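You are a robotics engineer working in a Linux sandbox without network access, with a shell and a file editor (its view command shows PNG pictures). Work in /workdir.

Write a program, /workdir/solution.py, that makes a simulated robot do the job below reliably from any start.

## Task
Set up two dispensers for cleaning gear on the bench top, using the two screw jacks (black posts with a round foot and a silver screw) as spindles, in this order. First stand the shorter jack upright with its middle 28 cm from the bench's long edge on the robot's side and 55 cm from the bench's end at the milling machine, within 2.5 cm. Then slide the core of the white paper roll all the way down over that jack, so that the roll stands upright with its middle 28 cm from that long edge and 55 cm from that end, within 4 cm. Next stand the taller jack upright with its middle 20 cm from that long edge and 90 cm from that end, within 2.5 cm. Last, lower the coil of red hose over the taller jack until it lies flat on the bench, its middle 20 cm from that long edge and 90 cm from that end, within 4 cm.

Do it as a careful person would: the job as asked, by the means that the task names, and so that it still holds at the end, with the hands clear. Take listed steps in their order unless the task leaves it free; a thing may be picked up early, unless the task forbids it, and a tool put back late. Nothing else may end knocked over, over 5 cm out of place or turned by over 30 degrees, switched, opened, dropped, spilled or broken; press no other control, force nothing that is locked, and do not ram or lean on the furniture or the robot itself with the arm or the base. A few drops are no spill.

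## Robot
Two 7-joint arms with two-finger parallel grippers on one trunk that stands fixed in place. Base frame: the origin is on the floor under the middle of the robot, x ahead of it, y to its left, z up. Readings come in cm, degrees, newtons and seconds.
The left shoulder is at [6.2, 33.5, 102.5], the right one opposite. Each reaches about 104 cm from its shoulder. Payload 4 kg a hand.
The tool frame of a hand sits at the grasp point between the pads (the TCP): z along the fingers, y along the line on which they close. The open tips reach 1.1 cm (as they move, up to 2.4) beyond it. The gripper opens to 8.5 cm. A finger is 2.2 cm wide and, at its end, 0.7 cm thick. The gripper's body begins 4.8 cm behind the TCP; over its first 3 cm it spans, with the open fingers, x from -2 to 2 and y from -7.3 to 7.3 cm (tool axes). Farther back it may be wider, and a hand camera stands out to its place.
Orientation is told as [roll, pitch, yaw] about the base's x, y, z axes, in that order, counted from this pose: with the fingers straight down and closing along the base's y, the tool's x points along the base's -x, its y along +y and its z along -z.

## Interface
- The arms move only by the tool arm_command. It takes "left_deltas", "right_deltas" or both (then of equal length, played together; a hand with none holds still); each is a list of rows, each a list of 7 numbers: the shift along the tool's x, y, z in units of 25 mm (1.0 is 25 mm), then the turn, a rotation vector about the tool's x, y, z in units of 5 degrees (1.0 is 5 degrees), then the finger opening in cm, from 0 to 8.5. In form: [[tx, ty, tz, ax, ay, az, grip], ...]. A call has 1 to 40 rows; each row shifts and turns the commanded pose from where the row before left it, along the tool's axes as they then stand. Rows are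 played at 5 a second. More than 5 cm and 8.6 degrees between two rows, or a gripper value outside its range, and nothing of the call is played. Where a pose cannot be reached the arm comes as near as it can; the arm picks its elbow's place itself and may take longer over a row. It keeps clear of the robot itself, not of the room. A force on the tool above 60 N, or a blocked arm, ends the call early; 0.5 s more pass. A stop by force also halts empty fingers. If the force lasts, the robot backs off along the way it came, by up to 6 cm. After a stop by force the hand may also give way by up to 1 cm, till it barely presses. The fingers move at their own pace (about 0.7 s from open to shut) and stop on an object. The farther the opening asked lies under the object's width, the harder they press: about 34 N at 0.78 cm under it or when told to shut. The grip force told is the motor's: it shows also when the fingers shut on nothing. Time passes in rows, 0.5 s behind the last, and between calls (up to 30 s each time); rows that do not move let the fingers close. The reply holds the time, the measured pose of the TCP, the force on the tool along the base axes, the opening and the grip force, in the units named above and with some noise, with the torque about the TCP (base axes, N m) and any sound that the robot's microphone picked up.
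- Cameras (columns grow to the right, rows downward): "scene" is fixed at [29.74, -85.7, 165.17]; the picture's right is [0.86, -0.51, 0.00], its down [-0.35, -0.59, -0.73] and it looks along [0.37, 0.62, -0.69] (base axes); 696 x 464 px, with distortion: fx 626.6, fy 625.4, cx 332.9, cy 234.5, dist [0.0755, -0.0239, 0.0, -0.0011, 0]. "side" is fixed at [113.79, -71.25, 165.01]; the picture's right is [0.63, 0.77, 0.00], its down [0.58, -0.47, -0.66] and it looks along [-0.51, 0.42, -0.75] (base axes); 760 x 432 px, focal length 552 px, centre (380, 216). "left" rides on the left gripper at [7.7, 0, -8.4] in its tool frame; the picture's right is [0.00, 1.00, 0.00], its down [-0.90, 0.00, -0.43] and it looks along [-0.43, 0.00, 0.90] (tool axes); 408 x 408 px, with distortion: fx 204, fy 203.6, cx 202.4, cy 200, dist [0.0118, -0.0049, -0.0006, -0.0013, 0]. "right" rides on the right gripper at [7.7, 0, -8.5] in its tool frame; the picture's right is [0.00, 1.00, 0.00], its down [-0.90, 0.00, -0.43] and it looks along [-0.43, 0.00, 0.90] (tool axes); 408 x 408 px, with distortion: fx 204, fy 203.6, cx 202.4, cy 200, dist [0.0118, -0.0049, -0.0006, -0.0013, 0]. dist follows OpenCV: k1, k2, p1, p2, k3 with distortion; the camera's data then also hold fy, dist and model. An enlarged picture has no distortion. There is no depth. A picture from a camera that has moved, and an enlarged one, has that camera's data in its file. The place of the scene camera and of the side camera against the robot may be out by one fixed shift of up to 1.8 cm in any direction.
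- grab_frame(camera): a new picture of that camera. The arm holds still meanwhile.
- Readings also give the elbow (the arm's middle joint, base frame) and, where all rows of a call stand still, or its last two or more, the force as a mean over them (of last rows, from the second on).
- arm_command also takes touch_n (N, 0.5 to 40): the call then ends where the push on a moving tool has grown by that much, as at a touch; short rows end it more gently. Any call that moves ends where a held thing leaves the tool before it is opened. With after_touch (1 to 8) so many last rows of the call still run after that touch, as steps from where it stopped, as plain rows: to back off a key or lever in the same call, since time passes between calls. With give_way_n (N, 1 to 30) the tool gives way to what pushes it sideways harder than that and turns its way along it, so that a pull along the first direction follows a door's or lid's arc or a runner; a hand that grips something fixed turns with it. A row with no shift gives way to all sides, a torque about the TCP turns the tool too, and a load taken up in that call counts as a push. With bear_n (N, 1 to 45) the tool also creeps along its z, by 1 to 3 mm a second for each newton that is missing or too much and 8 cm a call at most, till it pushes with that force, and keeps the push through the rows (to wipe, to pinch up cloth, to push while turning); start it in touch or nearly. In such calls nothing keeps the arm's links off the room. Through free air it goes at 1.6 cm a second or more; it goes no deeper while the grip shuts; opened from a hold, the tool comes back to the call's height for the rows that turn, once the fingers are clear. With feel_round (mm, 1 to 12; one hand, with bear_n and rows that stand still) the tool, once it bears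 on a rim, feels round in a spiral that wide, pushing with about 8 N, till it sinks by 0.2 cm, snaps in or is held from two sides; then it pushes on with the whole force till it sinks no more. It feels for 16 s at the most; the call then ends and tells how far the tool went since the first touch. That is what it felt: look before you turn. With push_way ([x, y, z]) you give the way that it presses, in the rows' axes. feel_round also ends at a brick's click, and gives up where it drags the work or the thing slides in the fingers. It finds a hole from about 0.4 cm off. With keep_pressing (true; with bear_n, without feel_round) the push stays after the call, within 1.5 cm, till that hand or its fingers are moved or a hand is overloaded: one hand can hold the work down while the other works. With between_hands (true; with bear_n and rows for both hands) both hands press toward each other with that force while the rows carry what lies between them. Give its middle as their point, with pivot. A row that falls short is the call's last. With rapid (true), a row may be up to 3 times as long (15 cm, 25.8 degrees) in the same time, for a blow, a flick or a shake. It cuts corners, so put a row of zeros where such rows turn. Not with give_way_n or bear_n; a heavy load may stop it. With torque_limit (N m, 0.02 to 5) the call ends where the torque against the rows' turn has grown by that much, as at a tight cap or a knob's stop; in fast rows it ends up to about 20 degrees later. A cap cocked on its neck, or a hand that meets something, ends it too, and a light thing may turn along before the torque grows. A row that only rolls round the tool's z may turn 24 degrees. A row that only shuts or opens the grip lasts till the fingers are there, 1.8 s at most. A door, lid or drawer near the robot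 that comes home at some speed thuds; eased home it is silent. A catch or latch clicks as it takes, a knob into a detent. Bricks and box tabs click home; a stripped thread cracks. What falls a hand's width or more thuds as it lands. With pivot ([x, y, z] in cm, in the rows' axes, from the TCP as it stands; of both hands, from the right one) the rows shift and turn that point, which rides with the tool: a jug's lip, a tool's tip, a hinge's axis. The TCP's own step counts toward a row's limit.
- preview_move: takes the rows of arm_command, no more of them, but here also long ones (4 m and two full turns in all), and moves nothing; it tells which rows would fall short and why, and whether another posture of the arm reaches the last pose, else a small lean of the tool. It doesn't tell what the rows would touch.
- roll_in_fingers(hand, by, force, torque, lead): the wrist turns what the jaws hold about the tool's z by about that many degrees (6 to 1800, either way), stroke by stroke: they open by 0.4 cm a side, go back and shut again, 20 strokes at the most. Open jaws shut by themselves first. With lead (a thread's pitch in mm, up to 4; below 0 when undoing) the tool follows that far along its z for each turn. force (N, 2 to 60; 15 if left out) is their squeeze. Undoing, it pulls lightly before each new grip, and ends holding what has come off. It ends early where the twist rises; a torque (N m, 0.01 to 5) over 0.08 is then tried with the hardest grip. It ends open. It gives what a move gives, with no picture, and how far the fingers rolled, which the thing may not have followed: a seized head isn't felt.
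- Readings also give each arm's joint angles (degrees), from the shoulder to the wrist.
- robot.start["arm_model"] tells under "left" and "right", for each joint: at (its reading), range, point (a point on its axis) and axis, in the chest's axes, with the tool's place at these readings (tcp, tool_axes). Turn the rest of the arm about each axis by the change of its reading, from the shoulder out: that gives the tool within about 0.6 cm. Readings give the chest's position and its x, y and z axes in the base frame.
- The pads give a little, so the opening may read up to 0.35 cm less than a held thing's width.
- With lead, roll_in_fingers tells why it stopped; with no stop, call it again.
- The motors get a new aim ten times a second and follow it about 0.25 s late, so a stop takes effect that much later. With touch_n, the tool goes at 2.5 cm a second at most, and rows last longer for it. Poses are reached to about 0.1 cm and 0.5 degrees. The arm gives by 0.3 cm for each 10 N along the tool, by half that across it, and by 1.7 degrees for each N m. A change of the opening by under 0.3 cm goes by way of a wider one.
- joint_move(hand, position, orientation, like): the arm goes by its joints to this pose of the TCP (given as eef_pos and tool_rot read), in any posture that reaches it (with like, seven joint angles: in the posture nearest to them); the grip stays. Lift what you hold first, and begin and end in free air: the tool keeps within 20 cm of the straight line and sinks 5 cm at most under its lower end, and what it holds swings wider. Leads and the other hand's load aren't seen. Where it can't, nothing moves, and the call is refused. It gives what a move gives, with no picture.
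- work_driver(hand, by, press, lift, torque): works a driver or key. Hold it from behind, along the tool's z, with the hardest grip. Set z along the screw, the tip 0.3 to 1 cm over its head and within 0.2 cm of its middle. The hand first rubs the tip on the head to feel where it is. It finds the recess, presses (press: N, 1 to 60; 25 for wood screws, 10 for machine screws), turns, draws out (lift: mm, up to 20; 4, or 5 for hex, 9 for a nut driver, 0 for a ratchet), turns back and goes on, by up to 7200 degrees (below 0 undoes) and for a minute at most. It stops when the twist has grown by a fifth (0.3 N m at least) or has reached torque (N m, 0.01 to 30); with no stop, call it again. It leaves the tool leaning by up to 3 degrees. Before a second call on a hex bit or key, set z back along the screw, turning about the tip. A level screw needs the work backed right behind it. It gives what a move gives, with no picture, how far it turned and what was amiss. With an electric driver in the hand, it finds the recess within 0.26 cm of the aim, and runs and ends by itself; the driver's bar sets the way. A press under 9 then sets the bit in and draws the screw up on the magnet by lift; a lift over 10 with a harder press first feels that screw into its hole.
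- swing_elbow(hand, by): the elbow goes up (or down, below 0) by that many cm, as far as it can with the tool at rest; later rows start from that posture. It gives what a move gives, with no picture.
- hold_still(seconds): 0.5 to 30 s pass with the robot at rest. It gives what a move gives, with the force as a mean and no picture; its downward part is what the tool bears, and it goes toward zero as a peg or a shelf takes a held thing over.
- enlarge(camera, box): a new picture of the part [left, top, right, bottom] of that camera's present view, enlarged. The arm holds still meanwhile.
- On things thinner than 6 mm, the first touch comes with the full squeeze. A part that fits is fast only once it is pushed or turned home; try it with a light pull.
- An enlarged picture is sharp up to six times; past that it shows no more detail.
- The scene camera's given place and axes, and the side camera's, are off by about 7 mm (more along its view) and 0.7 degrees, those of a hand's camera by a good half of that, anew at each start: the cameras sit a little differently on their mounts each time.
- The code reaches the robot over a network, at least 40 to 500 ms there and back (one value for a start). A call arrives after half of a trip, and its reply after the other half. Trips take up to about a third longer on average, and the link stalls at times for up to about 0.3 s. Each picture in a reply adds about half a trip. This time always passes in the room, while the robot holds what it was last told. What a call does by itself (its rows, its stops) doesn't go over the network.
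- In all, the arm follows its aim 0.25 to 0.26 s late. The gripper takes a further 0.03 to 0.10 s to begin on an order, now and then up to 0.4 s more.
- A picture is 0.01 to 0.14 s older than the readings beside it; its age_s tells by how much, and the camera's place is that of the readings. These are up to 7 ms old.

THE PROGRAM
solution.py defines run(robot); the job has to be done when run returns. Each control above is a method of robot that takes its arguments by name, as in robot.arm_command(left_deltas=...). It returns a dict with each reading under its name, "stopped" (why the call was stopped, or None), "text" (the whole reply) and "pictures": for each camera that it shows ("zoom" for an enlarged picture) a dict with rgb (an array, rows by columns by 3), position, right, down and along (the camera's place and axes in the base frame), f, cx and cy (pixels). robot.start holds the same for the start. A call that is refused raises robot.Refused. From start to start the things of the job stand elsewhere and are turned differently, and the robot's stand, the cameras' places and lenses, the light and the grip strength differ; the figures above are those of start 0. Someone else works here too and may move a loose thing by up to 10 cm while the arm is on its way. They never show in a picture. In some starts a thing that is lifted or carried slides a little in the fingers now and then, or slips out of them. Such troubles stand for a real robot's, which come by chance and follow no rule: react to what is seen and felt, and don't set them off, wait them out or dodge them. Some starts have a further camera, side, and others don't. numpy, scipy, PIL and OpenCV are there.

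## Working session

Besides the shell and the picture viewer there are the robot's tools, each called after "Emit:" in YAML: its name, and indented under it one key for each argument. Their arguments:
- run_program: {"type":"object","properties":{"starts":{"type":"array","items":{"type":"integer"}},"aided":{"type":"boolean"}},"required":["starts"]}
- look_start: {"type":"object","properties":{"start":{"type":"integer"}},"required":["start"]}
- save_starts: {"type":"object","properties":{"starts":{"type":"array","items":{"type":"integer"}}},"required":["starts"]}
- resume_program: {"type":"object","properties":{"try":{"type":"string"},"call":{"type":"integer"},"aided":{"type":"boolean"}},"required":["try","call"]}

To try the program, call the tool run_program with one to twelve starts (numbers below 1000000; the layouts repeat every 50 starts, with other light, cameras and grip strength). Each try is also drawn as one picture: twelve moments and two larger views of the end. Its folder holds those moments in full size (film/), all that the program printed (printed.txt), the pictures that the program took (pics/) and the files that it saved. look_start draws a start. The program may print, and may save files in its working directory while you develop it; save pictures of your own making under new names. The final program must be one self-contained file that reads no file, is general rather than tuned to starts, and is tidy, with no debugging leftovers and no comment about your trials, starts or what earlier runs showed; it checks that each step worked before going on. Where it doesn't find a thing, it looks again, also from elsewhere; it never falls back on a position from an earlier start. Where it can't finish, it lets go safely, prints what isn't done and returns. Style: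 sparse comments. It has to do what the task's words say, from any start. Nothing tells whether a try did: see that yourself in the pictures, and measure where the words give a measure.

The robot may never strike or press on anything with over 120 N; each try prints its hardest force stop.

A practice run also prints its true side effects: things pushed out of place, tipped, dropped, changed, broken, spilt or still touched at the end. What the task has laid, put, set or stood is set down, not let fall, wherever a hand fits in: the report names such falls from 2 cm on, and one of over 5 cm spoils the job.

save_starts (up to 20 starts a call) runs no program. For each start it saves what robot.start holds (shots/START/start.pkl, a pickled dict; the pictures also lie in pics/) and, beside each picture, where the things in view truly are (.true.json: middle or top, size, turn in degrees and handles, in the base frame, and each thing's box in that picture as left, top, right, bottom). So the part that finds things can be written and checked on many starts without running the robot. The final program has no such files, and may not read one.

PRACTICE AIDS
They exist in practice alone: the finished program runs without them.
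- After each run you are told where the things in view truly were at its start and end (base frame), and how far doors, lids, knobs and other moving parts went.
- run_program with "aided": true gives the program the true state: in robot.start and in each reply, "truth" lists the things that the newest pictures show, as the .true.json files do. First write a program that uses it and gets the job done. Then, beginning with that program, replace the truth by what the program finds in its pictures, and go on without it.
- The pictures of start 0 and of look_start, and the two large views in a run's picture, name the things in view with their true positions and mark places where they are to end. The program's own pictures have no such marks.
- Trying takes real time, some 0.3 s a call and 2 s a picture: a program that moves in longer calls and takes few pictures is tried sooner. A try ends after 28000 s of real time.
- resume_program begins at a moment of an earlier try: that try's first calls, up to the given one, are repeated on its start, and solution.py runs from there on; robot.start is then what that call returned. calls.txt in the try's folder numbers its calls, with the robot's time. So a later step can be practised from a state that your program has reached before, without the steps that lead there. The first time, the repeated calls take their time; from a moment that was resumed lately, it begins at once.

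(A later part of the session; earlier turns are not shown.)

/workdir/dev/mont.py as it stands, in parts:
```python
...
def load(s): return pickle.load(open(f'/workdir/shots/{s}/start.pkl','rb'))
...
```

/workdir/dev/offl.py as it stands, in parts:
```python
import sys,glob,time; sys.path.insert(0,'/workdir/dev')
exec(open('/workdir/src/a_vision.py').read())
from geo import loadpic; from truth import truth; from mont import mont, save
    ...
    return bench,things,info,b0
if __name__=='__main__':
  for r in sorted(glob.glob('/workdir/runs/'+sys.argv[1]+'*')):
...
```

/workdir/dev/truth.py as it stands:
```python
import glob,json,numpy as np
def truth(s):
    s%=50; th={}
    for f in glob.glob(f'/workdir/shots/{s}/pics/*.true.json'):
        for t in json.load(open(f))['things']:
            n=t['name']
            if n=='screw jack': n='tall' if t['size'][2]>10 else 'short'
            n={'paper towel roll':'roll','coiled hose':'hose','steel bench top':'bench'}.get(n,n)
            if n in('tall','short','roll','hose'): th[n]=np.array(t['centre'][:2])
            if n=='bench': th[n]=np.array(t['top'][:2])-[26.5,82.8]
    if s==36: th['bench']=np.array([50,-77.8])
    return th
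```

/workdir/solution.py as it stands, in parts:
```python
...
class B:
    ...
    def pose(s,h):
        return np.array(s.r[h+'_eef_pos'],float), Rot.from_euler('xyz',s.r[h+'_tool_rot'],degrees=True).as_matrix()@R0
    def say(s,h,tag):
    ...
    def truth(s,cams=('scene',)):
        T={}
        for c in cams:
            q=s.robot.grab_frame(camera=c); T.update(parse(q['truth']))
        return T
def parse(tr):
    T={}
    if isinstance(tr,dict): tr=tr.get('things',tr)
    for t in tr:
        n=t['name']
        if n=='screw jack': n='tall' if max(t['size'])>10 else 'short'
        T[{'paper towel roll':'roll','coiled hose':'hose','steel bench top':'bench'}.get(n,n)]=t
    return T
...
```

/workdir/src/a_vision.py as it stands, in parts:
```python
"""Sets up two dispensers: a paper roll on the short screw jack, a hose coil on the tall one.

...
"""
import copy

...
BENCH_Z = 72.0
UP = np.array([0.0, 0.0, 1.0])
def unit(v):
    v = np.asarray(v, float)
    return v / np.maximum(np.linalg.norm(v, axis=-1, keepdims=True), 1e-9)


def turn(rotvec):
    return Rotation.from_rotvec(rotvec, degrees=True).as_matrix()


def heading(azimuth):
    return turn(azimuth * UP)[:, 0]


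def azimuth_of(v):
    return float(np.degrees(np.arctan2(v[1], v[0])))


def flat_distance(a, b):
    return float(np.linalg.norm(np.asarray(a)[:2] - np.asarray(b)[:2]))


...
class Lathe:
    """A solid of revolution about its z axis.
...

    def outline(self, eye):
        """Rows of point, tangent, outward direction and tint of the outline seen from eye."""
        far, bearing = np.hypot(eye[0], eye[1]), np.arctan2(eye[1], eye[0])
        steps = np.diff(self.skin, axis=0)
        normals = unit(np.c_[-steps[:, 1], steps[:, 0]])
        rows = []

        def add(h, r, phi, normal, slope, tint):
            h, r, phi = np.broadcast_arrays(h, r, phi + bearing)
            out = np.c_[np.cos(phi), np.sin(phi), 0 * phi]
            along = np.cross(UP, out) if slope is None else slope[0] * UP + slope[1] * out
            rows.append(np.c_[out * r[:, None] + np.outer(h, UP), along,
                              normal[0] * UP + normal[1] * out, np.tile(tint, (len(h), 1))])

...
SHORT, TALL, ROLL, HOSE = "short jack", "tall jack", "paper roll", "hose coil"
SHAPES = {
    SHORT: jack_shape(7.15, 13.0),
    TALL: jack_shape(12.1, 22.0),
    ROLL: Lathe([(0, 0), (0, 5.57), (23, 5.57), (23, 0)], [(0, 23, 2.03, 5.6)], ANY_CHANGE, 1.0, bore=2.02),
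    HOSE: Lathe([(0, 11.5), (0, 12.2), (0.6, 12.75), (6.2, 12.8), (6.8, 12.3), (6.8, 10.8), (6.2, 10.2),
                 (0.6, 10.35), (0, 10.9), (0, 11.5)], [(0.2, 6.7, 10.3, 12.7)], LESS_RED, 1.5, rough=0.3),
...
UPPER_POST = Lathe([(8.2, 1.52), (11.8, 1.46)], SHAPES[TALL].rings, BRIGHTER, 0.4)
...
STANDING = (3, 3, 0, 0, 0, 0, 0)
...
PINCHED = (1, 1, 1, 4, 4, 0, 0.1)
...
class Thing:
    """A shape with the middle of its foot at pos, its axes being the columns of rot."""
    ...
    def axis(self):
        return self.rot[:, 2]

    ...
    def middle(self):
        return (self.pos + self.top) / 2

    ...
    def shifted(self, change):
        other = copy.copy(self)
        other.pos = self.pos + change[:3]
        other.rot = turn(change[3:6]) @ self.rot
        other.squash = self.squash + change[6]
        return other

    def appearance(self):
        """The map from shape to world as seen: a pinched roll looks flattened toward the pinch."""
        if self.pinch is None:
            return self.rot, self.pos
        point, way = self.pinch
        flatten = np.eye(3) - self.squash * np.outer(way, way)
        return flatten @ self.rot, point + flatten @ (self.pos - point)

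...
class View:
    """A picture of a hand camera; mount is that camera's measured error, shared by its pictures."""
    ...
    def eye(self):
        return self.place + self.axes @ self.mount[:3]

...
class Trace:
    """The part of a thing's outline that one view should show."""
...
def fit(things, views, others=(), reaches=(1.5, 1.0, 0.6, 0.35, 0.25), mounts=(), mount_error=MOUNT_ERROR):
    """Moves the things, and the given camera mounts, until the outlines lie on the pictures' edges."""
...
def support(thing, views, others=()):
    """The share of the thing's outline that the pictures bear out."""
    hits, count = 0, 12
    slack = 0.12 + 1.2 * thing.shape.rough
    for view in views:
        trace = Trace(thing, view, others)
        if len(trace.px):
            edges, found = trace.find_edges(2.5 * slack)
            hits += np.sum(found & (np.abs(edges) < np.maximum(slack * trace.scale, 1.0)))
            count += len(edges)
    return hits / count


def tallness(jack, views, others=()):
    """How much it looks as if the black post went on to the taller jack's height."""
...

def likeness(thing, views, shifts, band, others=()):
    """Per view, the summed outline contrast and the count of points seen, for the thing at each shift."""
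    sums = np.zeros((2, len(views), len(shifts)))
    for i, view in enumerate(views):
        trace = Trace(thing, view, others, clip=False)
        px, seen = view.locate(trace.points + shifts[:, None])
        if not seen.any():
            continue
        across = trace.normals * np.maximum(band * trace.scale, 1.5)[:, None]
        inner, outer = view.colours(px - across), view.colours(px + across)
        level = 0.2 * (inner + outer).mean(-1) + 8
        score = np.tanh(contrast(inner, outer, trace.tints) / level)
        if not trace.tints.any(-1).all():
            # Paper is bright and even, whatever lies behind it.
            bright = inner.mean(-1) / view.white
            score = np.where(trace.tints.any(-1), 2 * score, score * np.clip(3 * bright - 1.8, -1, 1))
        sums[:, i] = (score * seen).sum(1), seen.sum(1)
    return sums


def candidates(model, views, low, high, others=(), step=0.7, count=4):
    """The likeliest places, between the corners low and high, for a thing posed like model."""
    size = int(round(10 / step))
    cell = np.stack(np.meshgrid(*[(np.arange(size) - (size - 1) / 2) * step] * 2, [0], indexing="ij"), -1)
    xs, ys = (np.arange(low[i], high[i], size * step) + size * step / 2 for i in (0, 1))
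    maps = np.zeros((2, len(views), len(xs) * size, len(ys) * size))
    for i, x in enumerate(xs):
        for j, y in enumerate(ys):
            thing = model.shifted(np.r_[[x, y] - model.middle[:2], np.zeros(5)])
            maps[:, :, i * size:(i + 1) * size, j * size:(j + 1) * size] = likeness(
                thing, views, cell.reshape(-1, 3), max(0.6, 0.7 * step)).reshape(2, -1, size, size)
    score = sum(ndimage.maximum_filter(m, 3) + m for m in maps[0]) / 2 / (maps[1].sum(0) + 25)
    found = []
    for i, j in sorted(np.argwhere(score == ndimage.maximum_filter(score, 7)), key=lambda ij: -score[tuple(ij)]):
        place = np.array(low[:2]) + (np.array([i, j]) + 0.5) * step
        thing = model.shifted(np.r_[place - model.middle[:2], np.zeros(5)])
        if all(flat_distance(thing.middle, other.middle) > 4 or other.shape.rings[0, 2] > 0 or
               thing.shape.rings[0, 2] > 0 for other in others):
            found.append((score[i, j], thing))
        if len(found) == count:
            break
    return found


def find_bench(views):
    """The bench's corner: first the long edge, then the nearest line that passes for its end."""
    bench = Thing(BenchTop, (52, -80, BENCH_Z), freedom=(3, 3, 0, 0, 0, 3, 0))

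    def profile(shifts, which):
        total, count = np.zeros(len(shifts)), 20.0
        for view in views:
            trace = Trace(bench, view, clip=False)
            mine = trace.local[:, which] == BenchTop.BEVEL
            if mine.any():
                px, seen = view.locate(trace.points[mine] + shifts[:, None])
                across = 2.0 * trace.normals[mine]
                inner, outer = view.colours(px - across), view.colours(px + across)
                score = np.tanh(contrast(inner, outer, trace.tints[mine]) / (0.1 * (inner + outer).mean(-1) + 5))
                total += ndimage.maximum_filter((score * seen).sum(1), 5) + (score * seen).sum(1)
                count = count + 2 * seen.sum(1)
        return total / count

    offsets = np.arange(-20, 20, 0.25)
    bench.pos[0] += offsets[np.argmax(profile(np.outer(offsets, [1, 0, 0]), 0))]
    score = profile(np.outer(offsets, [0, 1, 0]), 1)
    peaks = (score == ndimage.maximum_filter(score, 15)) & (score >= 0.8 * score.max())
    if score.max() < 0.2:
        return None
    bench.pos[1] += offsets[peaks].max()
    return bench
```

```bash
cd /workdir && cat > src/b_motion.py <<'E'


# ---------------------------------------------------------------- arms

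# A pose is x, y, z, azimuth, tilt, bank: the fingers lean by tilt from straight down toward the
# azimuth, with the camera on top, and bank rolls the hand about that heading.
UPPER_ARM, FOREARM, HAND_LENGTH = 42.1, 31.4, 31.0
CAMERA = np.array([7.7, 0.0, -8.45])
READING_AXES = np.diag([-1.0, 1.0, -1.0])
EASY_POSTURE = [0, 20, 0, 75, 0, 70, 0]
WIDE = 8.5
MARGIN = 2.5
HAND = Lathe([], [(-35, -8, 0, 5.5), (-18, -8, 0, 9.5), (-8, 2, 0, 5)])


class Setback(Exception):
    """A step went otherwise than planned, so the bench has to be looked at anew."""


class Box:
    def __init__(self, low, high):
        self.centre, self.half = (low + high) / 2, (high - low) / 2

    def gap(self, points):
        beyond = np.abs(points - self.centre) - self.half
        return np.linalg.norm(np.maximum(beyond, 0), axis=-1) + np.minimum(beyond.max(-1), 0)


def axes_of(pose):
    angles = np.asarray(pose, float)[..., [3, 5, 4]] * [1, 1, -1]
    return Rotation.from_euler("ZXY", angles, degrees=True).as_matrix() * [1, -1, -1]


def pose_of(position, axes):
    azimuth, bank, pitch = Rotation.from_matrix(axes * [1, -1, -1]).as_euler("ZXY", degrees=True)
    return np.r_[position, azimuth, -pitch, bank]


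def raised(pose, height):
    return pose + np.r_[height * UP, 0, 0, 0]


def backed(pose, distance):
    fingers = axes_of(pose)[..., 2]
    return pose - distance * np.concatenate([fingers, 0 * fingers], -1)


def sample(path, step):
    """Poses along the path, at most step cm apart, pausing at each corner."""
    poses = [path[0]]
    for a, b in zip(path, path[1:]):
        length = max(np.linalg.norm((b - a)[:3]) / step, np.linalg.norm((b - a)[3:]) / min(2 * step, 7.5))
        if length > 0.01:
            poses += [*np.linspace(a, b, int(np.ceil(length)) + 1)[1:], b]
    return np.array(poses + [path[-1]])


def hand_balls(opening):
    """Centres and radii, in the tool frame, of balls that cover the hand."""
    finger = [(0, opening / 2 + 0.3, 0.7, 1.3), (0, opening / 2 + 1, -2, 1.6), (0, 3 + 0.27 * opening, -5, 2),
              (0, 3 + 0.27 * opening, -7.5, 2), (6, 2.5, -16, 2.8)]
    body = [(0, 0, -z, 4.7) for z in range(10, 35, 4)] + [(8, 0, -10, 2.8), (-4, 0, -12, 2.5)]
    return np.vstack([finger, np.multiply(finger, [1, -1, 1, 1]), body])


class Arm:
    def __init__(self, robot, side):
        self.robot, self.side = robot, side
        self.shoulder = np.array(robot.start["chest position"]) + [6.2, 33.5 if side == "left" else -33.5, 0]
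        self.mount = np.zeros(6)
        self.opening = WIDE
        self.load = None
        self.take_readings(robot.start)

    def take_readings(self, reply):
        angles = reply[self.side + "_tool_rot"]
        axes = Rotation.from_euler("xyz", angles, degrees=True).as_matrix() @ READING_AXES
        self.pose = pose_of(reply[self.side + "_eef_pos"], axes)
        self.width = reply[self.side + "_grip_width"]
        self.elbow = np.array(reply[self.side + "_elbow"], float)
        self.hand = Thing(HAND, self.pose[:3], axes)
        if self.load:
            self.load.pos = self.pose[:3] + axes @ self.load_pos
            self.load.rot = axes @ self.load_rot
            if self.load.squash:
                self.load.pinch = self.pose[:3], axes[:, 1]

    def hold(self, thing):
        """Notes where the thing lies in the hand."""
        self.load = thing
        self.load_pos = (thing.pos - self.hand.pos) @ self.hand.rot
        self.load_rot = self.hand.rot.T @ thing.rot

    def pose_for(self, foot, azimuth=None):
        """The pose in which the held thing is upright with the middle of its foot there."""
        righting = turn(unit(np.cross(self.load.axis, UP)) * self.load.lean)
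        pose = pose_of(foot, righting @ self.hand.rot)
        if azimuth is not None:
            pose[3] = azimuth
        pose[:3] -= axes_of(pose) @ self.load_pos
        return pose

    def look(self):
        picture = self.robot.grab_frame(camera=self.side)["pictures"][self.side]
        return View(picture, self.mount, self.width)

    def command(self, rows, touch=None):
        """Plays the rows; False if a touch ended them."""
        options = {"touch_n": touch} if touch else {}
        reply = self.robot.arm_command(**{self.side + "_deltas": rows}, **options)
        self.take_readings(reply)
        stop = reply["stopped"] or ""
        if self.load and ("left the tool" in stop or self.width < 1.2):
            self.set_grip(WIDE)
            raise Setback("the held thing slipped out")
        if stop and "as was asked" not in stop:
            raise Setback(stop)
        return not stop

    def set_grip(self, opening):
        if self.load:
            self.load.pinch, self.load.squash, self.load.freedom = None, 0.0, np.array(STANDING, float)
        self.load, self.opening = None, opening
        self.take_readings(self.robot.arm_command(**{self.side + "_deltas": [[0] * 6 + [opening]] * 3}))

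    def move(self, *path, step=4.5, touch=None):
        """Goes through the poses, step cm a row; False if a touch ended the move."""
        poses = sample([self.pose, *path], step)
        axes = axes_of(poses)
        shifts = np.einsum("nji,nj->ni", axes[:-1], np.diff(poses[:, :3], axis=0))
        turns = Rotation.from_matrix(axes[:-1].transpose(0, 2, 1) @ axes[1:]).as_rotvec(degrees=True)
        rows = np.c_[shifts / 2.5, turns / 5, np.full(len(turns), self.opening)].tolist()
        for first in range(0, len(rows), 40):
            part = rows[first:first + 40]
            if step > 1 and "every row is in reach" not in self.robot.preview_move(
                    **{self.side + "_deltas": part})["text"]:
                raise Setback(f"the {self.side} arm can't follow its path")
            if not self.command(part, touch):
                return False
        return True

    def swing_to(self, pose):
        """Goes there by the joints, into a posture with the elbow up."""
        angles = Rotation.from_matrix(axes_of(pose) @ READING_AXES).as_euler("xyz", degrees=True)
        self.take_readings(self.robot.joint_move(hand=self.side, position=pose[:3].tolist(),
                                                 orientation=angles.tolist(), like=EASY_POSTURE))
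        self.move(pose, step=1)

    def joints(self, poses):
        """The wrist and the elbow, the latter taken to be as high as it goes."""
        wrist = backed(poses, HAND_LENGTH)[:, :3]
        way, far = unit(wrist - self.shoulder), np.linalg.norm(wrist - self.shoulder, axis=1, keepdims=True)
        along = np.minimum((UPPER_ARM ** 2 - FOREARM ** 2 + far ** 2) / (2 * far), UPPER_ARM)
        return wrist, self.shoulder + along * way + np.sqrt(UPPER_ARM ** 2 - along ** 2) * unit(UP - way * way[:, 2:])

    def slack(self, poses):
        """About how far the poses lie within the arm's easy reach."""
        wrist, elbow = self.joints(poses)
        far = np.linalg.norm(wrist - self.shoulder, axis=1)
        bend = np.degrees(np.arccos((unit(wrist - elbow) * unit(poses[:, :3] - wrist)).sum(1).clip(-1, 1)))
        return np.min([71.8 - far, far - 36, (105 - bend) / 3], axis=0)

    def clearance(self, poses, obstacles, opening):
        """How far the hand, the forearm and the load stay from the obstacles in each pose."""
        balls = hand_balls(opening)
        if self.load:
            surface = self.load.shape.surface() @ self.load_rot.T + self.load_pos
            balls = np.vstack([balls, np.c_[surface, np.zeros(len(surface))]])
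        centres = poses[:, None, :3] + np.einsum("nij,kj->nki", axes_of(poses), balls[:, :3])
        wrist, elbow = self.joints(poses)
        centres = np.concatenate([centres, np.linspace(wrist, elbow, 4, axis=1)], 1)
        radii = np.r_[balls[:, 3], np.full(4, 5.5)]
        return np.min([(obstacle.gap(centres) - radii).min(1) for obstacle in obstacles], axis=0)

    def find_path(self, goal, obstacles):
        """The shortest free path among many by two via points; a load is kept low where it can be."""
        start, rng = self.pose, np.random.default_rng(0)
        paths = [np.array([start, goal])]
        for _ in range(900):
            vias = start + np.sort(rng.uniform(-0.4, 1.4, (2, 1)).clip(0, 1), axis=0) * (goal - start)
            vias += rng.choice([0, 0.4, 1], (2, 1)) * rng.normal(size=(2, 6)) * [13, 13, 0, 25, 0, 0]
            path = np.array([start, vias[0], vias[0], vias[1], vias[1], goal])
            cruise = max(start[2], goal[2]) + rng.choice([0, 0, 0, 8, 16, 25])
            path[1:5, 2] = start[2], cruise, cruise, goal[2]
            paths.append(path)

        def cost(path):
            lengths = np.linalg.norm(np.diff(path, axis=0) * [1, 1, 1, 0.2, 0.2, 0.2], axis=1)
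            heights = (path[1:, 2] + path[:-1, 2]) / 2 - path[:, 2].min()
            return lengths @ (1 + (0.1 if self.load else 0) * heights)

        def room(poses):
            return np.c_[self.clearance(poses, obstacles, self.width), self.slack(poses) + MARGIN]

        ends = room(np.array([start, goal])) - 0.3
        best, least = None, 1.5
        for path in sorted(paths, key=cost):
            poses = sample(path, 2.0)
            away = np.linalg.norm(poses[:, None, :3] - [start[:3], goal[:3]], axis=2)
            wanted = np.minimum((ends + 0.1 * away[..., None]).min(1), MARGIN)
            shortfall = (wanted - room(poses)).max()
            if shortfall <= 0:
                return path
            if shortfall < least:
                best, least = path, shortfall
        if best is None:
            raise Setback(f"no free path for the {self.side} hand")
        return best

    def viewpoint(self, point, azimuth, tilt, height, obstacles):
        """A free pose at that height whose camera sees the point, tilted as nearly so as can be."""
        tilts = np.arange(10, 70, 2.0)
        poses = np.c_[np.tile([*point[:2], height, azimuth], (len(tilts), 1)), tilts, 0 * tilts]
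        eyes = axes_of(poses) @ CAMERA
        distances = (height + eyes[:, 2] - point[2]) * np.tan(np.radians(tilts - 17))
        poses[:, :2] -= eyes[:, :2] + np.outer(distances, heading(azimuth)[:2])
        free = (self.slack(poses) > 0.5) & (self.clearance(poses, obstacles, self.width) > MARGIN)
        return poses[free][np.argmin(np.abs(tilts[free] - tilt))] if free.any() else None
E
python3 - <<'E'
s=open('/workdir/src/a_vision.py').read()
s=s.replace('''    def outline(self, eye):
        """Rows of point''','''    def surface(self):
        """Points spread over the outer wall."""
        return np.array([(r * np.cos(phi), r * np.sin(phi), h) for bottom, top, _, r in self.rings
                         for h in np.linspace(bottom, top, int((top - bottom) / 4) + 2)
                         for phi in np.linspace(0, 2 * np.pi, int(2 * r) + 2, endpoint=False)])

    def outline(self, eye):
        """Rows of point''')
s=s.replace("hits, count = 0, 12","hits, count = 0, 6")
a=s.index("def candidates("); b=s.index("def find_bench")
s=s[:a]+'''def candidates(model, views, low, high, count):
    """The likeliest places, between the corners low and high, for a thing posed like model."""
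    step = model.shape.spacing
    size = int(round(10 / step))
    cell = np.stack(np.meshgrid(*[(np.arange(size) - (size - 1) / 2) * step] * 2, [0], indexing="ij"), -1)
    xs, ys = (np.arange(low[i], high[i], size * step) + size * step / 2 for i in (0, 1))
    maps = np.zeros((2, len(views), len(xs) * size, len(ys) * size))
    for i, x in enumerate(xs):
        for j, y in enumerate(ys):
            maps[:, :, i * size:(i + 1) * size, j * size:(j + 1) * size] = likeness(
                model.put_at((x, y)), views, cell.reshape(-1, 3), max(0.6, 0.7 * step)).reshape(2, -1, size, size)
    score = sum(ndimage.maximum_filter(m, 3) + m for m in maps[0]) / 2 / (maps[1].sum(0) + 25)
    peaks = sorted(np.argwhere(score == ndimage.maximum_filter(score, 7)), key=lambda ij: -score[tuple(ij)])
    return [model.put_at(low[:2] + (ij + 0.5) * step) for ij in peaks[:count]]


'''+s[b:]
s=s.replace("def likeness(thing, views, shifts, band, others=()):","def likeness(thing, views, shifts, band):").replace("trace = Trace(thing, view, others, clip=False)","trace = Trace(thing, view, clip=False)")
s=s.replace('''    def appearance(self):''','''    def put_at(self, place):
        return self.shifted(np.r_[np.asarray(place)[:2] - self.middle[:2], np.zeros(5)])

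    def appearance(self):''')
open('/workdir/src/a_vision.py','w').write(s)
E
cat > /workdir/src/c_job.py <<'E'


# ---------------------------------------------------------------- the job

# Distances from the bench's long edge and from its end, in the order of the steps.
GOALS = {SHORT: (28, 55), ROLL: (28, 55), TALL: (20, 90), HOSE: (20, 90)}
SPINDLES = {ROLL: SHORT, HOSE: TALL}
# Where hands keep out, from the bench's corner: the mill's panel, the mill, the tools on the bench.
KEEP_OUT = [((-8, -40, 11), (46, 19, 90)), ((-8, -40, -5), (110, 1, 90)),
            ((-2, 133, -5), (75, 180, 26)), ((34, 103, -5), (75, 180, 12))]
HOMES = {"right": (55, -30, 115, 0, 20, 0), "left": (55, 24, 115, 0, 20, 0)}
RESTS = {"right": (44, -40, 115, 0, 15, 0), "left": (44, 40, 115, 0, 15, 0)}
SIDE_VIEWS = [("left", (66, 14, 110, -42, 50, 0)), ("right", (64, -20, 112, 32, 48, 0)),
              ("right", (68, -27, 112, -15, 50, 0)), ("right", (66, -26, 101, -48, 58, 0))]
SAFE_Z = 106.0
CARRY = 2.5
SEAT = 2.2
SEEN = 0.5

Grip = namedtuple("Grip", "tilt offset opening run_in handicap")
Plan = namedtuple("Plan", "arm grip pick end_azimuth")


def grips(name, threading):
    """Ways to hold an upright thing; offset leads from its foot to the TCP: ahead, to the left, up."""
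    if name == HOSE:
        return [Grip(tilt, (0, side * 11.5, 3.7), 7.0, 12, 0.04 * tilt) for tilt in (0, 10, 20) for side in (-1, 1)]
    if name != ROLL:
        return [Grip(tilt, (0, 0, SHAPES[name].height - 1.4), WIDE, 10, 0.03 * abs(tilt - 25))
                for tilt in range(10, 75, 5)]
    # One finger goes into the core, as deep as its slanting width fits there.
    ways = []
    for tilt in range(10, 36 if threading else 60, 2):
        sin, cos, tan = (f(np.radians(tilt)) for f in (np.sin, np.cos, np.tan))
        depth = min(max((3.0 - 2.2 * cos) / tan, 3.0 * sin * cos), 3.0)
        span = depth * tan + min(depth / tan, 2.2 * cos)
        ahead = depth * tan - span / 2 + 1.1 * cos - 2.15 * sin
        ways.append(Grip(tilt, (ahead, -3.45, 23 - depth + 1.1 * sin + 2.15 * cos), 5.7, 7, 0.08 * tilt))
    return ways


def grip_poses(foot, azimuths, grip):
    offsets = turn(np.outer(azimuths, UP)) @ grip.offset
    return np.c_[foot + offsets, azimuths, np.full(len(azimuths), grip.tilt), 0 * azimuths]


class Job:
    def __init__(self, robot):
        self.arms = {side: Arm(robot, side) for side in ("right", "left")}
        self.bench = None
        self.things = {}
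        self.placed = set()

    def on_bench(self, x, y, z=0):
        return self.bench.pos + self.bench.rot @ (x, y, z)

    def other_arm(self, arm):
        return next(other for other in self.arms.values() if other is not arm)

    def others(self, *names):
        return [thing for name, thing in self.things.items() if name not in names]

    def obstacles(self, arm, *without):
        boxes = [Box(self.bench.pos + low, self.bench.pos + high) for low, high in KEEP_OUT] if self.bench else []
        things = [thing for thing in self.others(*without) if thing is not arm.load]
        return [*things, *boxes, self.other_arm(arm).hand]

    def travel(self, arm, goal, *without):
        goal = np.array(goal, float)
        if np.abs(goal - arm.pose).max() > 0.5:
            arm.move(*arm.find_path(goal, self.obstacles(arm, *without))[1:], step=2.5 if arm.load else 4.5)

    def encircles(self, ring):
        """Whether that roll or coil is round its jack."""
        if ring not in self.things or SPINDLES[ring] not in self.things:
            return False
        return flat_distance(self.things[ring].pos, self.things[SPINDLES[ring]].pos) < SHAPES[ring].rings[0, 2]

    # ------------------------------------------------------------ looking

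    def recognise(self, name, trials, views):
        """The first of the trial poses that the pictures bear out."""
        others = self.others(name)
        twin = self.things.get({SHORT: TALL, TALL: SHORT}.get(name))
        for trial in trials:
            fit([trial], views, others)
            if support(trial, views, others) > SEEN and not (twin and flat_distance(trial.pos, twin.pos) < 4):
                return trial
        return None

    def find_again(self, name, views, radius=14):
        known = self.things[name]
        trials = [copy.copy(known)]
        if name == ROLL and SHORT in self.things:
            trials.append(Thing(known.shape, self.things[SHORT].pos + SEAT * UP, freedom=SEATED))
        standing = Thing(known.shape, (0, 0, BENCH_Z))
        return self.recognise(name, trials, views) or self.recognise(
            name, candidates(standing, views, known.middle - radius, known.middle + radius, 3), views)

    def search(self, name, views):
        standing = Thing(SHAPES[name], (0, 0, BENCH_Z))
        return candidates(standing, views, self.on_bench(0, 15), self.on_bench(62, 130), 5)

    def first_survey(self, views):
        """Finds the bench and the things, and measures how the hand cameras sit."""
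        bench = find_bench(views)
        if bench is None:
            raise Setback("the bench's corner wasn't found")
        self.bench = bench
        things = {name: self.search(name, views)[0] for name in (HOSE, ROLL)}
        jacks = self.search(SHORT, views)[:2]
        mounts = [arm.mount for arm in self.arms.values()]
        fit([bench, *things.values(), *jacks], views, reaches=(2, 1.5, 1, 0.6), mounts=mounts)
        things[SHORT], things[TALL] = sorted(jacks, key=lambda jack: tallness(jack, views, things.values()))
        things[TALL].shape = SHAPES[TALL]
        for mount in mounts:
            mount[:] = 0
        fit([bench, *things.values()], views, mounts=mounts)
        for name, thing in things.items():
            if support(thing, views, [other for other in things.values() if other is not thing]) < SEEN:
                raise Setback(f"the {name} wasn't found")
        self.things = things

    def survey(self):
        """Brings the places of all things up to date, with more views while one is missing."""
        views = []
        for arm in self.arms.values():
            self.travel(arm, HOMES[arm.side])
        views += [arm.look() for arm in self.arms.values()]
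        missing = [HOSE, ROLL, TALL, SHORT]
        for side, pose in [*SIDE_VIEWS, (None, None)]:
            for name in list(missing) if self.things else ():
                hidden = name == SHORT and ROLL not in missing and self.encircles(ROLL)
                found = self.things[name] if hidden else self.find_again(name, views)
                if found:
                    self.things[name] = found
                    missing.remove(name)
            if not missing:
                return
            if side:
                arm = self.arms[side]
                self.travel(self.other_arm(arm), RESTS[self.other_arm(arm).side])
                self.travel(arm, pose)
                views.append(arm.look())
        if not self.things:
            return self.first_survey(views)
        for name in missing:
            found = self.recognise(name, self.search(name, views), views)
            if not found:
                raise Setback(f"the {name} wasn't found")
            self.things[name] = found

    def confirm(self, name, arm):
        """Measures the thing from where the hand is, and makes sure that nothing near it was moved."""
        views = [arm.look()]
        known = self.things[name]
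        found = self.find_again(name, views)
        if not found or flat_distance(found.middle, known.middle) > 1.5:
            raise Setback(f"the {name} isn't where it was")
        self.things[name] = found
        for other, thing in self.things.items():
            if other != name and other not in self.placed and flat_distance(thing.pos, known.pos) < 35:
                found = self.find_again(other, views)
                if found and flat_distance(found.middle, thing.middle) > 2.5:
                    raise Setback(f"the {other} isn't where it was")

    # ------------------------------------------------------------ handling

    def plan(self, name, goal, rise, *without):
        """The roomiest way to take the thing to the goal, coming down on it from rise above."""
        thing = self.things[name]
        swings = np.arange(-130, 131, 10.0) if name == HOSE else np.arange(-80, 81, 10.0)
        there = thing.shape.surface() + goal
        if any(other.gap(there).min() < 1 for other in self.others(name, SPINDLES.get(name), *without)):
            return None
        best, top = None, -np.inf
        for arm in self.arms.values():
            obstacles = self.obstacles(arm, name, *without)[:-1]
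            for grip in grips(name, rise > CARRY):
                ends = []
                for foot, lift in ((thing.pos, CARRY), (goal, rise)):
                    poses = grip_poses(foot, azimuth_of(foot - arm.shoulder) + swings, grip)
                    route = np.vstack([poses, backed(poses, grip.run_in / 2), backed(poses, grip.run_in),
                                       raised(poses, lift)])
                    room = arm.clearance(route, obstacles, grip.opening).reshape(4, -1).min(0)
                    slack = arm.slack(route).reshape(4, -1).min(0)
                    merit = room.clip(None, 4) + 0.3 * slack.clip(None, 3) - 0.03 * abs(foot[1] - arm.shoulder[1])
                    merit -= (0.003 if name == HOSE else 0.02) * np.abs(swings)
                    ends.append((poses, np.where((room > 1) & (slack > 0), merit, -np.inf)))
                (picks, pick_merit), (puts, put_merit) = ends
                merits = pick_merit[:, None] + put_merit - 0.01 * np.abs(picks[:, 3:4] - puts[:, 3]) - grip.handicap
                i, j = np.unravel_index(np.argmax(merits), merits.shape)
                if merits[i, j] > top:
                    best, top = Plan(arm, grip, picks[i], puts[j, 3]), merits[i, j]
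        return best

    def pick_up(self, name, plan):
        arm, grip, pick = plan.arm, plan.grip, plan.pick
        self.travel(self.other_arm(arm), RESTS[self.other_arm(arm).side])
        above = arm.viewpoint(self.things[name].middle, pick[3], grip.tilt, SAFE_Z, self.obstacles(arm))
        if above is not None:
            self.travel(arm, above)
            self.confirm(name, arm)
        if arm.opening != grip.opening:
            arm.set_grip(grip.opening)
        self.travel(arm, backed(pick, grip.run_in))
        self.confirm(name, arm)
        thing = self.things[name]
        pick = grip_poses(thing.pos, pick[3:4], grip)[0]
        ready = backed(pick, grip.run_in)
        arm.move(ready, step=1)
        if not arm.move(pick, step=0.5, touch=2.5) and np.linalg.norm((arm.pose - pick)[:3]) > 0.4:
            arm.move(ready, step=1)
            raise Setback(f"the hand met something on its way to the {name}")
        self.placed.discard(name)
        arm.set_grip(0.0)
        if not 1.6 < arm.width < 4.2:
            arm.set_grip(grip.opening)
            arm.move(ready, step=1)
            raise Setback(f"the grip on the {name} failed")
        if name == ROLL:
            thing.squash, thing.freedom = 0.21, np.array(PINCHED)
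        arm.hold(thing)
        arm.move(raised(arm.pose, CARRY), step=0.8)

    def set_down(self, arm, foot, grip):
        """Lowers the load until it rests there, lets go and draws the hand back."""
        touch = {SHAPES[HOSE]: 10, SHAPES[ROLL]: 3}.get(arm.load.shape, 5)
        pose = arm.pose_for(foot)
        if arm.pose[2] < pose[2] + 4 or arm.move(raised(pose, 3), step=0.5, touch=touch):
            if arm.move(raised(pose, -1.5), step=0.2, touch=touch):
                raise Setback("the load didn't come to rest")
        if arm.pose[2] > pose[2] + 3:
            raise Setback("the load met something on its way down")
        thing = arm.load
        arm.set_grip(grip.opening)
        thing.pos, thing.rot = np.r_[thing.pos[:2], foot[2]], np.eye(3)
        arm.move(backed(arm.pose, grip.run_in), step=1)

    def measure_over_jack(self, arm, azimuths):
        """Measures the held roll against its jack, the other hand looking on from these directions."""
        roll, jack, helper = self.things[ROLL], self.things[SHORT], self.other_arm(arm)
        views = []
        for azimuth in azimuths:
            pose = helper.viewpoint(jack.top + 3 * UP, azimuth, 64, 99, self.obstacles(helper))
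            if pose is not None:
                self.travel(helper, pose)
                views.append(helper.look())
        others = self.others(ROLL, SHORT)
        fit([roll, jack], [*views, arm.look()], others, reaches=(2.5, 2, 1.5, 1, 0.6, 0.35, 0.25))
        arm.hold(roll)
        if min(support(roll, views, [jack, *others]), support(jack, views, [roll, *others])) < SEEN:
            raise Setback("the roll and its jack can't be made out")

    def thread_roll(self, arm):
        """Brings the core down over the jack's head and post."""
        jack = self.things[SHORT]
        azimuths = [-30, -80]
        for _ in range(4):
            self.measure_over_jack(arm, azimuths)
            azimuths.reverse()
            arm.move(arm.pose_for(jack.top + 1.2 * UP), step=0.5)
            if arm.move(arm.pose_for(jack.top - 2.5 * UP), step=0.15, touch=1.5):
                if arm.move(arm.pose_for(jack.pos + (SEAT + 3) * UP), step=0.2, touch=2.5):
                    return
            arm.move(raised(arm.pose, jack.top[2] + CARRY - arm.load.pos[2]), step=0.5)
        raise Setback("the core doesn't go over the jack")

    def transfer(self, name, goal, rise, plan):
        arm = plan.arm
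        self.pick_up(name, plan)
        self.travel(arm, arm.pose_for(goal + rise * UP, plan.end_azimuth))
        if name == ROLL and rise > CARRY:
            self.thread_roll(arm)
            goal = self.things[SHORT].pos + SEAT * UP
        else:
            arm.move(arm.pose_for(goal + rise * UP), step=0.5)
        self.set_down(arm, goal, plan.grip)

    def make_room(self, name, goal, rise):
        """Puts aside what is in the way or, with nothing in the way, brings the thing itself nearer."""
        loose = [other for other in self.things if other != name and other not in self.placed]
        culprit = next((other for other in loose if self.plan(name, goal, rise, other)), name)
        thing = self.things[culprit]
        spots = [self.on_bench(x, y) for x in range(10, 33, 4) for y in range(40, 120, 4)]
        taken = [(other.pos, other.shape.radius) for other in self.others(culprit)]
        taken += [(goal, SHAPES[name].radius)]
        for spot in sorted(spots, key=lambda spot: flat_distance(spot, thing.pos)):
            room = min(flat_distance(spot, place) - radius for place, radius in taken) - thing.shape.radius
            if room > 8 and flat_distance(spot, thing.pos) > 5:
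                plan = self.plan(culprit, spot, CARRY)
                self.things[culprit] = thing.put_at(spot)
                helps = plan and self.plan(name, goal, rise)
                self.things[culprit] = thing
                if helps:
                    return self.transfer(culprit, spot, CARRY, plan)
        raise Setback(f"no room to handle the {name}")

    def do_step(self, name):
        goal, rise = self.on_bench(*GOALS[name]), CARRY
        if name == ROLL:
            goal = self.things[SHORT].pos + SEAT * UP
        if name in SPINDLES and not self.encircles(name):
            rise = self.things[SPINDLES[name]].top[2] + CARRY + 0.5 - goal[2]
        plan = self.plan(name, goal, rise)
        if plan is None:
            return self.make_room(name, goal, rise)
        self.transfer(name, goal, rise, plan)
        if name == ROLL:
            self.things[ROLL].freedom = np.array(SEATED)
        self.placed.add(name)

    def undone(self):
        for name in list(self.placed):
            off = flat_distance(self.things[name].middle, self.on_bench(*GOALS[name]))
            if off > (3.0 if name in SPINDLES else 1.8) or (name in SPINDLES and not self.encircles(name)):
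                self.placed.discard(name)
        return [name for name in GOALS if name not in self.placed]

    def let_go(self):
        """Sets down what a hand still holds, and lifts both hands clear."""
        for arm in self.arms.values():
            if arm.load:
                name = next(name for name, thing in self.things.items() if thing is arm.load)
                foot = np.r_[arm.load.pos[:2], BENCH_Z]
                for spot in sorted((foot + [x, y, 0] for x in range(-16, 1, 4) for y in range(-24, 25, 4)),
                                   key=lambda spot: flat_distance(spot, foot)):
                    there = arm.load.shape.surface() + spot
                    if spot[0] > self.bench.pos[0] + 6 and all(
                            other.gap(there).min() > MARGIN for other in self.obstacles(arm)):
                        self.travel(arm, arm.pose_for(spot + CARRY * UP))
                        break
                self.set_down(arm, np.r_[arm.load.pos[:2], BENCH_Z], grips(name, False)[0])
            if arm.pose[2] < SAFE_Z - 8:
                arm.move(backed(arm.pose, 6), step=1)

    def work(self):
        right, left = self.arms.values()
        for arm in (right, left):
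            arm.move(raised(arm.pose, 112 - arm.pose[2]))
        if right.pose[1] < -45:
            right.move(np.r_[36, -42, 114, right.pose[3:]])
        for arm in (right, left):
            arm.swing_to(np.array(HOMES[arm.side], float))
        for _ in range(16):
            try:
                self.let_go()
                self.survey()
                if not self.undone():
                    return
                self.do_step(self.undone()[0])
            except Setback as setback:
                print("Trying again:", setback)


def run(robot):
    job = Job(robot)
    job.work()
    for name in job.undone():
        print(f"Not done: the {name} isn't in its place.")
E
cd /workdir && sed -i 's/^import copy$/import copy\nfrom collections import namedtuple/; s/^LOOSE = .*/SEATED = (1.0, 1.0, 0.5, 2, 2, 0, 0)/' src/a_vision.py
cat > dev/hooks.py <<'E'


# ================= dev hooks
import time, traceback, builtins
np.set_printoptions(precision=2, suppress=True, linewidth=220)
_log = open('log.txt', 'w')
def L(*a): _log.write(' '.join(map(str, a)) + '\n'); _log.flush()
def print(*a): L('!!', *a); builtins.print(*a)
_NAME = {id(v): k for k, v in SHAPES.items()}
def _nm(t): return _NAME.get(id(t.shape), '?').split()[0] if t.shape is not BenchTop else 'bench'
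_TR = {}
class _Proxy:
    def __init__(s, r): s._r = r; s.start = r.start; s.Refused = r.Refused; s.n = 0
    def __getattr__(s, k):
        f = getattr(s._r, k)
        def g(**kw):
            s.n += 1
            r = f(**kw)
            if k in ('grab_frame', 'enlarge'):
                L(f'  #{s.n} pic', kw['camera'])
                tr = r.get('truth')
                if tr:
                    if isinstance(tr, dict): tr = tr.get('things', tr)
                    for t in tr:
                        n = t['name']
                        if n == 'screw jack': n = 'tall' if max(t['size']) > 10 else 'short'
                        n = {'paper towel roll': 'paper', 'coiled hose': 'hose'}.get(n, n)
                        if n in ('tall', 'short', 'paper', 'hose'):
                            v = (tuple(t['centre']), tuple(t['size']))
                            if n not in _TR or np.abs(np.subtract(_TR[n], v)).max() > 0.12: L('     TRUE', n, v[0], v[1])
                            _TR[n] = v
            elif k == 'preview_move':
                if 'every row' not in r['text']: L(f'  #{s.n} preview', r['text'][:400])
            else:
                h = kw.get('hand') or ('left' if 'left_deltas' in kw else 'right')
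                p = pose_of(r[h + '_eef_pos'], Rotation.from_euler('xyz', r[h + '_tool_rot'], degrees=True).as_matrix() @ READING_AXES)
                L(f"  #{s.n} t{r['t']:.0f} {k[:3]} {h[0]}{len(kw.get(h + '_deltas', []))} {p.round(1)} w{r[h + '_grip_width']} F{np.round(r.get(h + '_mean force', r[h + '_ft_force']), 1)} q{np.round(r[h + '_joint angles']).astype(int)}",
                  ('touch%s' % kw['touch_n']) if 'touch_n' in kw else '', (r['stopped'] or '')[:60], r.get('heard') or '')
            return r
        return g
def _desc(t):
    if t is None: return 'None'
    n = _nm(t); e = ''
    if n in _TR: e = f" err{t.middle[:2] - _TR[n][0][:2]}"
    return f"{n} {t.pos}" + (f" ax{t.axis[:2]} sq{t.squash:.2f}" if t.lean > 0.01 else '') + e
_support = support
def support(thing, views, others=()):
    v = _support(thing, views, others)
    if thing.shape is not UPPER_POST: L(f'     sup {v:.2f} v{len(views)}', _desc(thing))
    return v
def _wrap(cls, name, show):
    f = getattr(cls, name)
    def g(self, *a, **k):
        L('>', name, *[x for x in a if isinstance(x, str)]) if show is None else None
        t0 = time.process_time(); r = f(self, *a, **k)
        if show: L('<', name, f'{time.process_time() - t0:.1f}s', show(self, a, r))
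        return r
    setattr(cls, name, g)
for _n in ('survey', 'do_step', 'make_room', 'pick_up', 'set_down', 'thread_roll'): _wrap(Job, _n, None)
_wrap(Job, 'first_survey', lambda s, a, r: f"bench {s.bench.pos} {azimuth_of(s.bench.rot[:, 0]):.2f} mounts {[x.mount for x in s.arms.values()]}")
_wrap(Job, 'plan', lambda s, a, r: f"{a[0]} {a[1]} " + (f"{r.arm.side} tilt {r.grip.tilt} pick {r.pick} end {r.end_azimuth:.0f}" if r else 'None'))
_wrap(Arm, 'find_path', lambda s, a, r: ' '.join(str(p[:5].round().astype(int)) for p in r[1:-1]))
_run = run
def run(robot):
    try: _run(_Proxy(robot))
    except Exception: L(traceback.format_exc()); raise
E
cat > dev/build.sh <<'E'
#!/bin/bash
cd /workdir
if [ "$1" = final ]; then cat src/a_vision.py src/b_motion.py src/c_job.py > solution.py
else cat src/a_vision.py src/b_motion.py src/c_job.py dev/hooks.py $2 > solution.py; fi
python3 -m pyflakes solution.py 2>/dev/null | grep -v redefinition; python3 -c "import ast;ast.parse(open('solution.py').read())"; wc -l solution.py
E
chmod +x dev/build.sh; dev/build.sh
```

```text
1074 solution.py
```

```bash
cd /workdir && cat > dev/fake.py <<'E'
import sys,time; sys.path.insert(0,'/workdir/dev')
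for f in('a_vision','b_motion','c_job'): exec(open(f'/workdir/src/{f}.py').read())
from truth import truth
np.set_printoptions(precision=1,suppress=True,linewidth=200)
KEY={SHORT:'short',TALL:'tall',ROLL:'roll',HOSE:'hose'}
class Fake:
    def __init__(s):
        s.p={h:np.array(HOMES[h][:3],float) for h in HOMES}; s.R={h:axes_of(HOMES[h]) for h in HOMES}; s.w={h:8.5 for h in HOMES}; s.start=s.rep(); s.rows=0; s.job=None
    def rep(s,stop=None):
        r={'chest position':[0,0,102.5],'stopped':stop}
        for h in HOMES: r.update({h+'_eef_pos':s.p[h].copy(),h+'_tool_rot':Rotation.from_matrix(s.R[h]@READING_AXES).as_euler('xyz',degrees=True),h+'_grip_width':s.w[h],h+'_elbow':[0,0,0],h+'_joint angles':[0]*7,h+'_ft_force':[0,0,0],h+'_mean force':[0,0,0]})
        return r
    def preview_move(s,**k): return {'text':'every row is in reach'}
    def joint_move(s,hand,position,orientation,like=None):
        s.p[hand]=np.array(position); s.R[hand]=Rotation.from_euler('xyz',orientation,degrees=True).as_matrix()@READING_AXES; return s.rep()
    def arm_command(s,touch_n=None,**k):
        (h,rows),=k.items(); h=h.split('_')[0]; arm=s.job.arms[h]
        for r in rows:
            assert np.linalg.norm(r[:3])*2.5<=5 and np.linalg.norm(r[3:6])*5<=8.6
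            s.p[h]=s.p[h]+s.R[h]@r[:3]*2.5; s.R[h]=s.R[h]@turn(np.array(r[3:6])*5); s.w[h]=max(r[6],2.6); s.rows+=1
            if touch_n and arm.load:
                z=(s.p[h]+s.R[h]@arm.load_pos)[2]; floor=72+(SEAT if arm.load.shape is SHAPES[ROLL] and s.job.encircles(ROLL) else 0)
                if z<floor: return s.rep('as was asked')
        return s.rep()
def go(seed,jit):
    T=truth(seed); rb=Fake(); job=rb.job=Job(rb); out=[]
    job.bench=Thing(BenchTop,np.r_[T['bench'],72]); job.things={n:Thing(SHAPES[n],np.r_[T[k],72]) for n,k in KEY.items()}
    rng=np.random.default_rng(seed+jit*100)
    while jit:
        n=list(KEY)[rng.integers(4)]; t=job.things[n].shifted(np.r_[heading(rng.uniform(0,360))*rng.uniform(6,10),np.zeros(4)])
        if t.pos[0]>T['bench'][0]+t.shape.radius and all(o.gap(t.shape.surface()+t.pos).min()>1 for o in job.obstacles(job.arms['left'],n)):
            job.things[n]=t; out.append(f"[{KEY[n]}{t.pos[:2]}]"); break
    def sv():
        for a in job.arms.values(): job.travel(a,HOMES[a.side])
    job.survey=sv; job.confirm=lambda *a:None
    def mo(arm,az):
        h=job.other_arm(arm)
        for a in az:
            p=h.viewpoint(job.things[SHORT].top+3*UP,a,64,99,job.obstacles(h))
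            if p is None: out.append('NOVIEW')
            else:
                job.travel(h,p)
                if p[4]<56: out.append(f'view{p[4]:.0f}')
    job.measure_over_jack=mo
    tr=job.transfer
    def transfer(name,goal,rise,plan):
        sw=plan.pick[3]-azimuth_of(plan.pick[:3]-plan.arm.shoulder)
        out.append(f"{KEY[name]}:{plan.arm.side[0]}{plan.grip.tilt}/{sw:.0f}"+('' if flat_distance(goal,job.on_bench(*GOALS[name]))<1 else '(park)')); tr(name,goal,rise,plan)
    job.transfer=transfer
    fp=Arm.find_path
    def find_path(arm,goal,obs):
        p=fp(arm,goal,obs); ps=sample(p,1.); c=arm.clearance(ps,obs,arm.width).min()
        if c<1 or arm.slack(ps).min()<-.3: out.append(f"c{c:.1f}s{arm.slack(ps).min():.1f}")
        if arm.load and p[:,2].max()>max(p[0,2],p[-1,2])+1: out.append('HIGH')
        return p
    Arm.find_path=find_path; t0=time.time()
    for i in range(8):
        try:
            job.let_go(); job.survey()
            if not job.undone(): break
            job.do_step(job.undone()[0])
        except Setback as e: out.append('!!'+str(e))
    Arm.find_path=fp
    return f"{seed} {time.time()-t0:.0f}s "+' '.join(out)+(' UNDONE' if job.undone() else '')
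if __name__=='__main__':
    from multiprocessing import Pool
    with Pool(2) as p:
        for r in p.starmap(go,[(s,int(sys.argv[1])) for s in range(int(sys.argv[2]),int(sys.argv[3]))]): print(r[:260])
E
OMP_NUM_THREADS=1 OPENBLAS_NUM_THREADS=1 python3 dev/fake.py 0 0 50
```

```text
0 6s short:r25/0 roll:r34/3 tall:r25/0 hose:l10/31
1 6s short:r25/0 roll:r34/2 tall:l25/0 hose:l0/-1
2 5s short:r25/0 roll:r34/2 tall:r25/0 hose:l0/-53
3 8s short:r45/20 roll:r34/2 tall:l25/0 hose:l0/-41
4 7s short:r30/0 roll:r34/3 tall:l35/0 hose:l0/54
5 7s short:r35/40 roll:r26/3 tall:r25/0 hose:l0/-54
6 5s short:r25/0 roll:r26/3 tall:l25/0 hose:l0/-41
7 7s short:r30/0 roll:r50/2(park) roll:r34/2 tall:l25/0 hose:l0/54
8 7s short:r25/0 roll:r42/2(park) roll:r26/3 tall:r25/0 hose:l0/9
9 5s short:r25/0 roll:r26/3 tall:l25/0 hose:l0/-78
10 7s short:r25/0 roll:l28/3(park) roll:r34/-8 tall:l25/0 hose:l0/42
11 6s short:r25/0 roll:r26/3 tall:r25/0 hose:l0/-41
12 5s short:r10/0 roll:r26/4 tall:l25/0 hose:l0/-54
13 5s short:r25/0 roll:r26/3 tall:l25/0 hose:l0/-1
14 7s short:r25/0 roll:r34/2 tall:r25/0 hose:l0/-53
15 5s short:r25/0 roll:r26/3 tall:l25/0 hose:l0/-41
16 5s short:r25/0 roll:r26/4 tall:r25/0 hose:l0/-78
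17 6s short:r25/0 roll:r34/2 tall:r25/0 hose:l0/41
18 6s short:r25/0 roll:r26/3 tall:l25/0 hose:l0/9
19 5s short:r25/0 roll:r28/-8 tall:r25/0 hose:l0/-54
20 12s short:r25/0 roll:r52/2(park) roll:r26/3 tall:l25/0 hose:l0/-53
21 6s short:r10/0 roll:r26/4 tall:l25/0 hose:l0/-53
22 6s short:r25/0 roll:r34/3 tall:l25/0 hose:l0/54
23 5s short:r25/0 roll:r26/3 tall:r25/0 hose:l0/30
24 6s short:r25/0 roll:r34/3 tall:r30/0 hose:l0/-102
25 6s short:r25/0 roll:r26/4 tall:l25/0 hose:l0/-53
26 5s short:r25/0 roll:r30/2 tall:l25/0 hose:l0/9
27 8s short:r25/0 roll:r28/2 tall:r25/0 hose:l0/-53
28 8s short:r25/10 roll:r26/3 tall:l25/0 hose:l0/9
29 8s short:r25/0 roll:r26/3 tall:l25/0 hose:l0/42
30 8s short:r25/0 roll:r34/3 tall:r25/0 hose:l20/-0
31 8s short:r25/0 roll:r34/3 tall:r25/0 hose:l20/-31
32 12s short:r25/0 roll:r58/2(park) roll:r34/2 tall:r30/0 hose:l0/-102
33 15s short:r25/0 roll:r42/2(park) roll:r34/2 tall:l25/0 hose:l20/-31
34 11s short:r10/0 roll:r26/4 tall:r25/0 hose:l0/-77
35 9s short:r25/0 roll:r26/3 tall:l25/0 hose:l0/-41
36 9s short:r25/0 roll:r34/-8 tall:r25/0 hose:l0/-42
37 12s short:r25/0 roll:r56/2(park) roll:r26/3 tall:r25/0 hose:l0/-53
38 8s short:r25/40 roll:r26/3 tall:l25/0 hose:l0/-42
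39 14s short:r25/0 roll:r48/2(park) roll:r26/3 tall:l25/0 hose:l0/-54
40 10s short:r25/0 roll:r26/3 tall:r25/0 hose:l0/10 c0.9s3.0
41 10s short:r10/-10 roll:r32/2 tall:r25/0 hose:l0/-54
42 8s short:r25/20 roll:r26/3 tall:l25/0 hose:l0/10
43 8s short:r25/0 roll:r26/3 tall:r25/0 hose:l0/-54
44 8s short:r25/0 roll:r34/-8 tall:r30/0 hose:l0/54
45 7s short:r25/0 roll:r26/3 tall:l25/0 hose:l0/-41
46 9s short:r25/0 roll:r26/3 tall:l25/0 hose:l0/-1
47 9s short:r25/0 roll:r26/3 tall:r25/0 hose:l0/9
48 10s short:r25/0 roll:r50/2(park) roll:r28/-8 tall:l25/0 hose:l0/-1
49 8s short:r25/0 roll:r26/4 tall:l25/0 hose:l0/8
```

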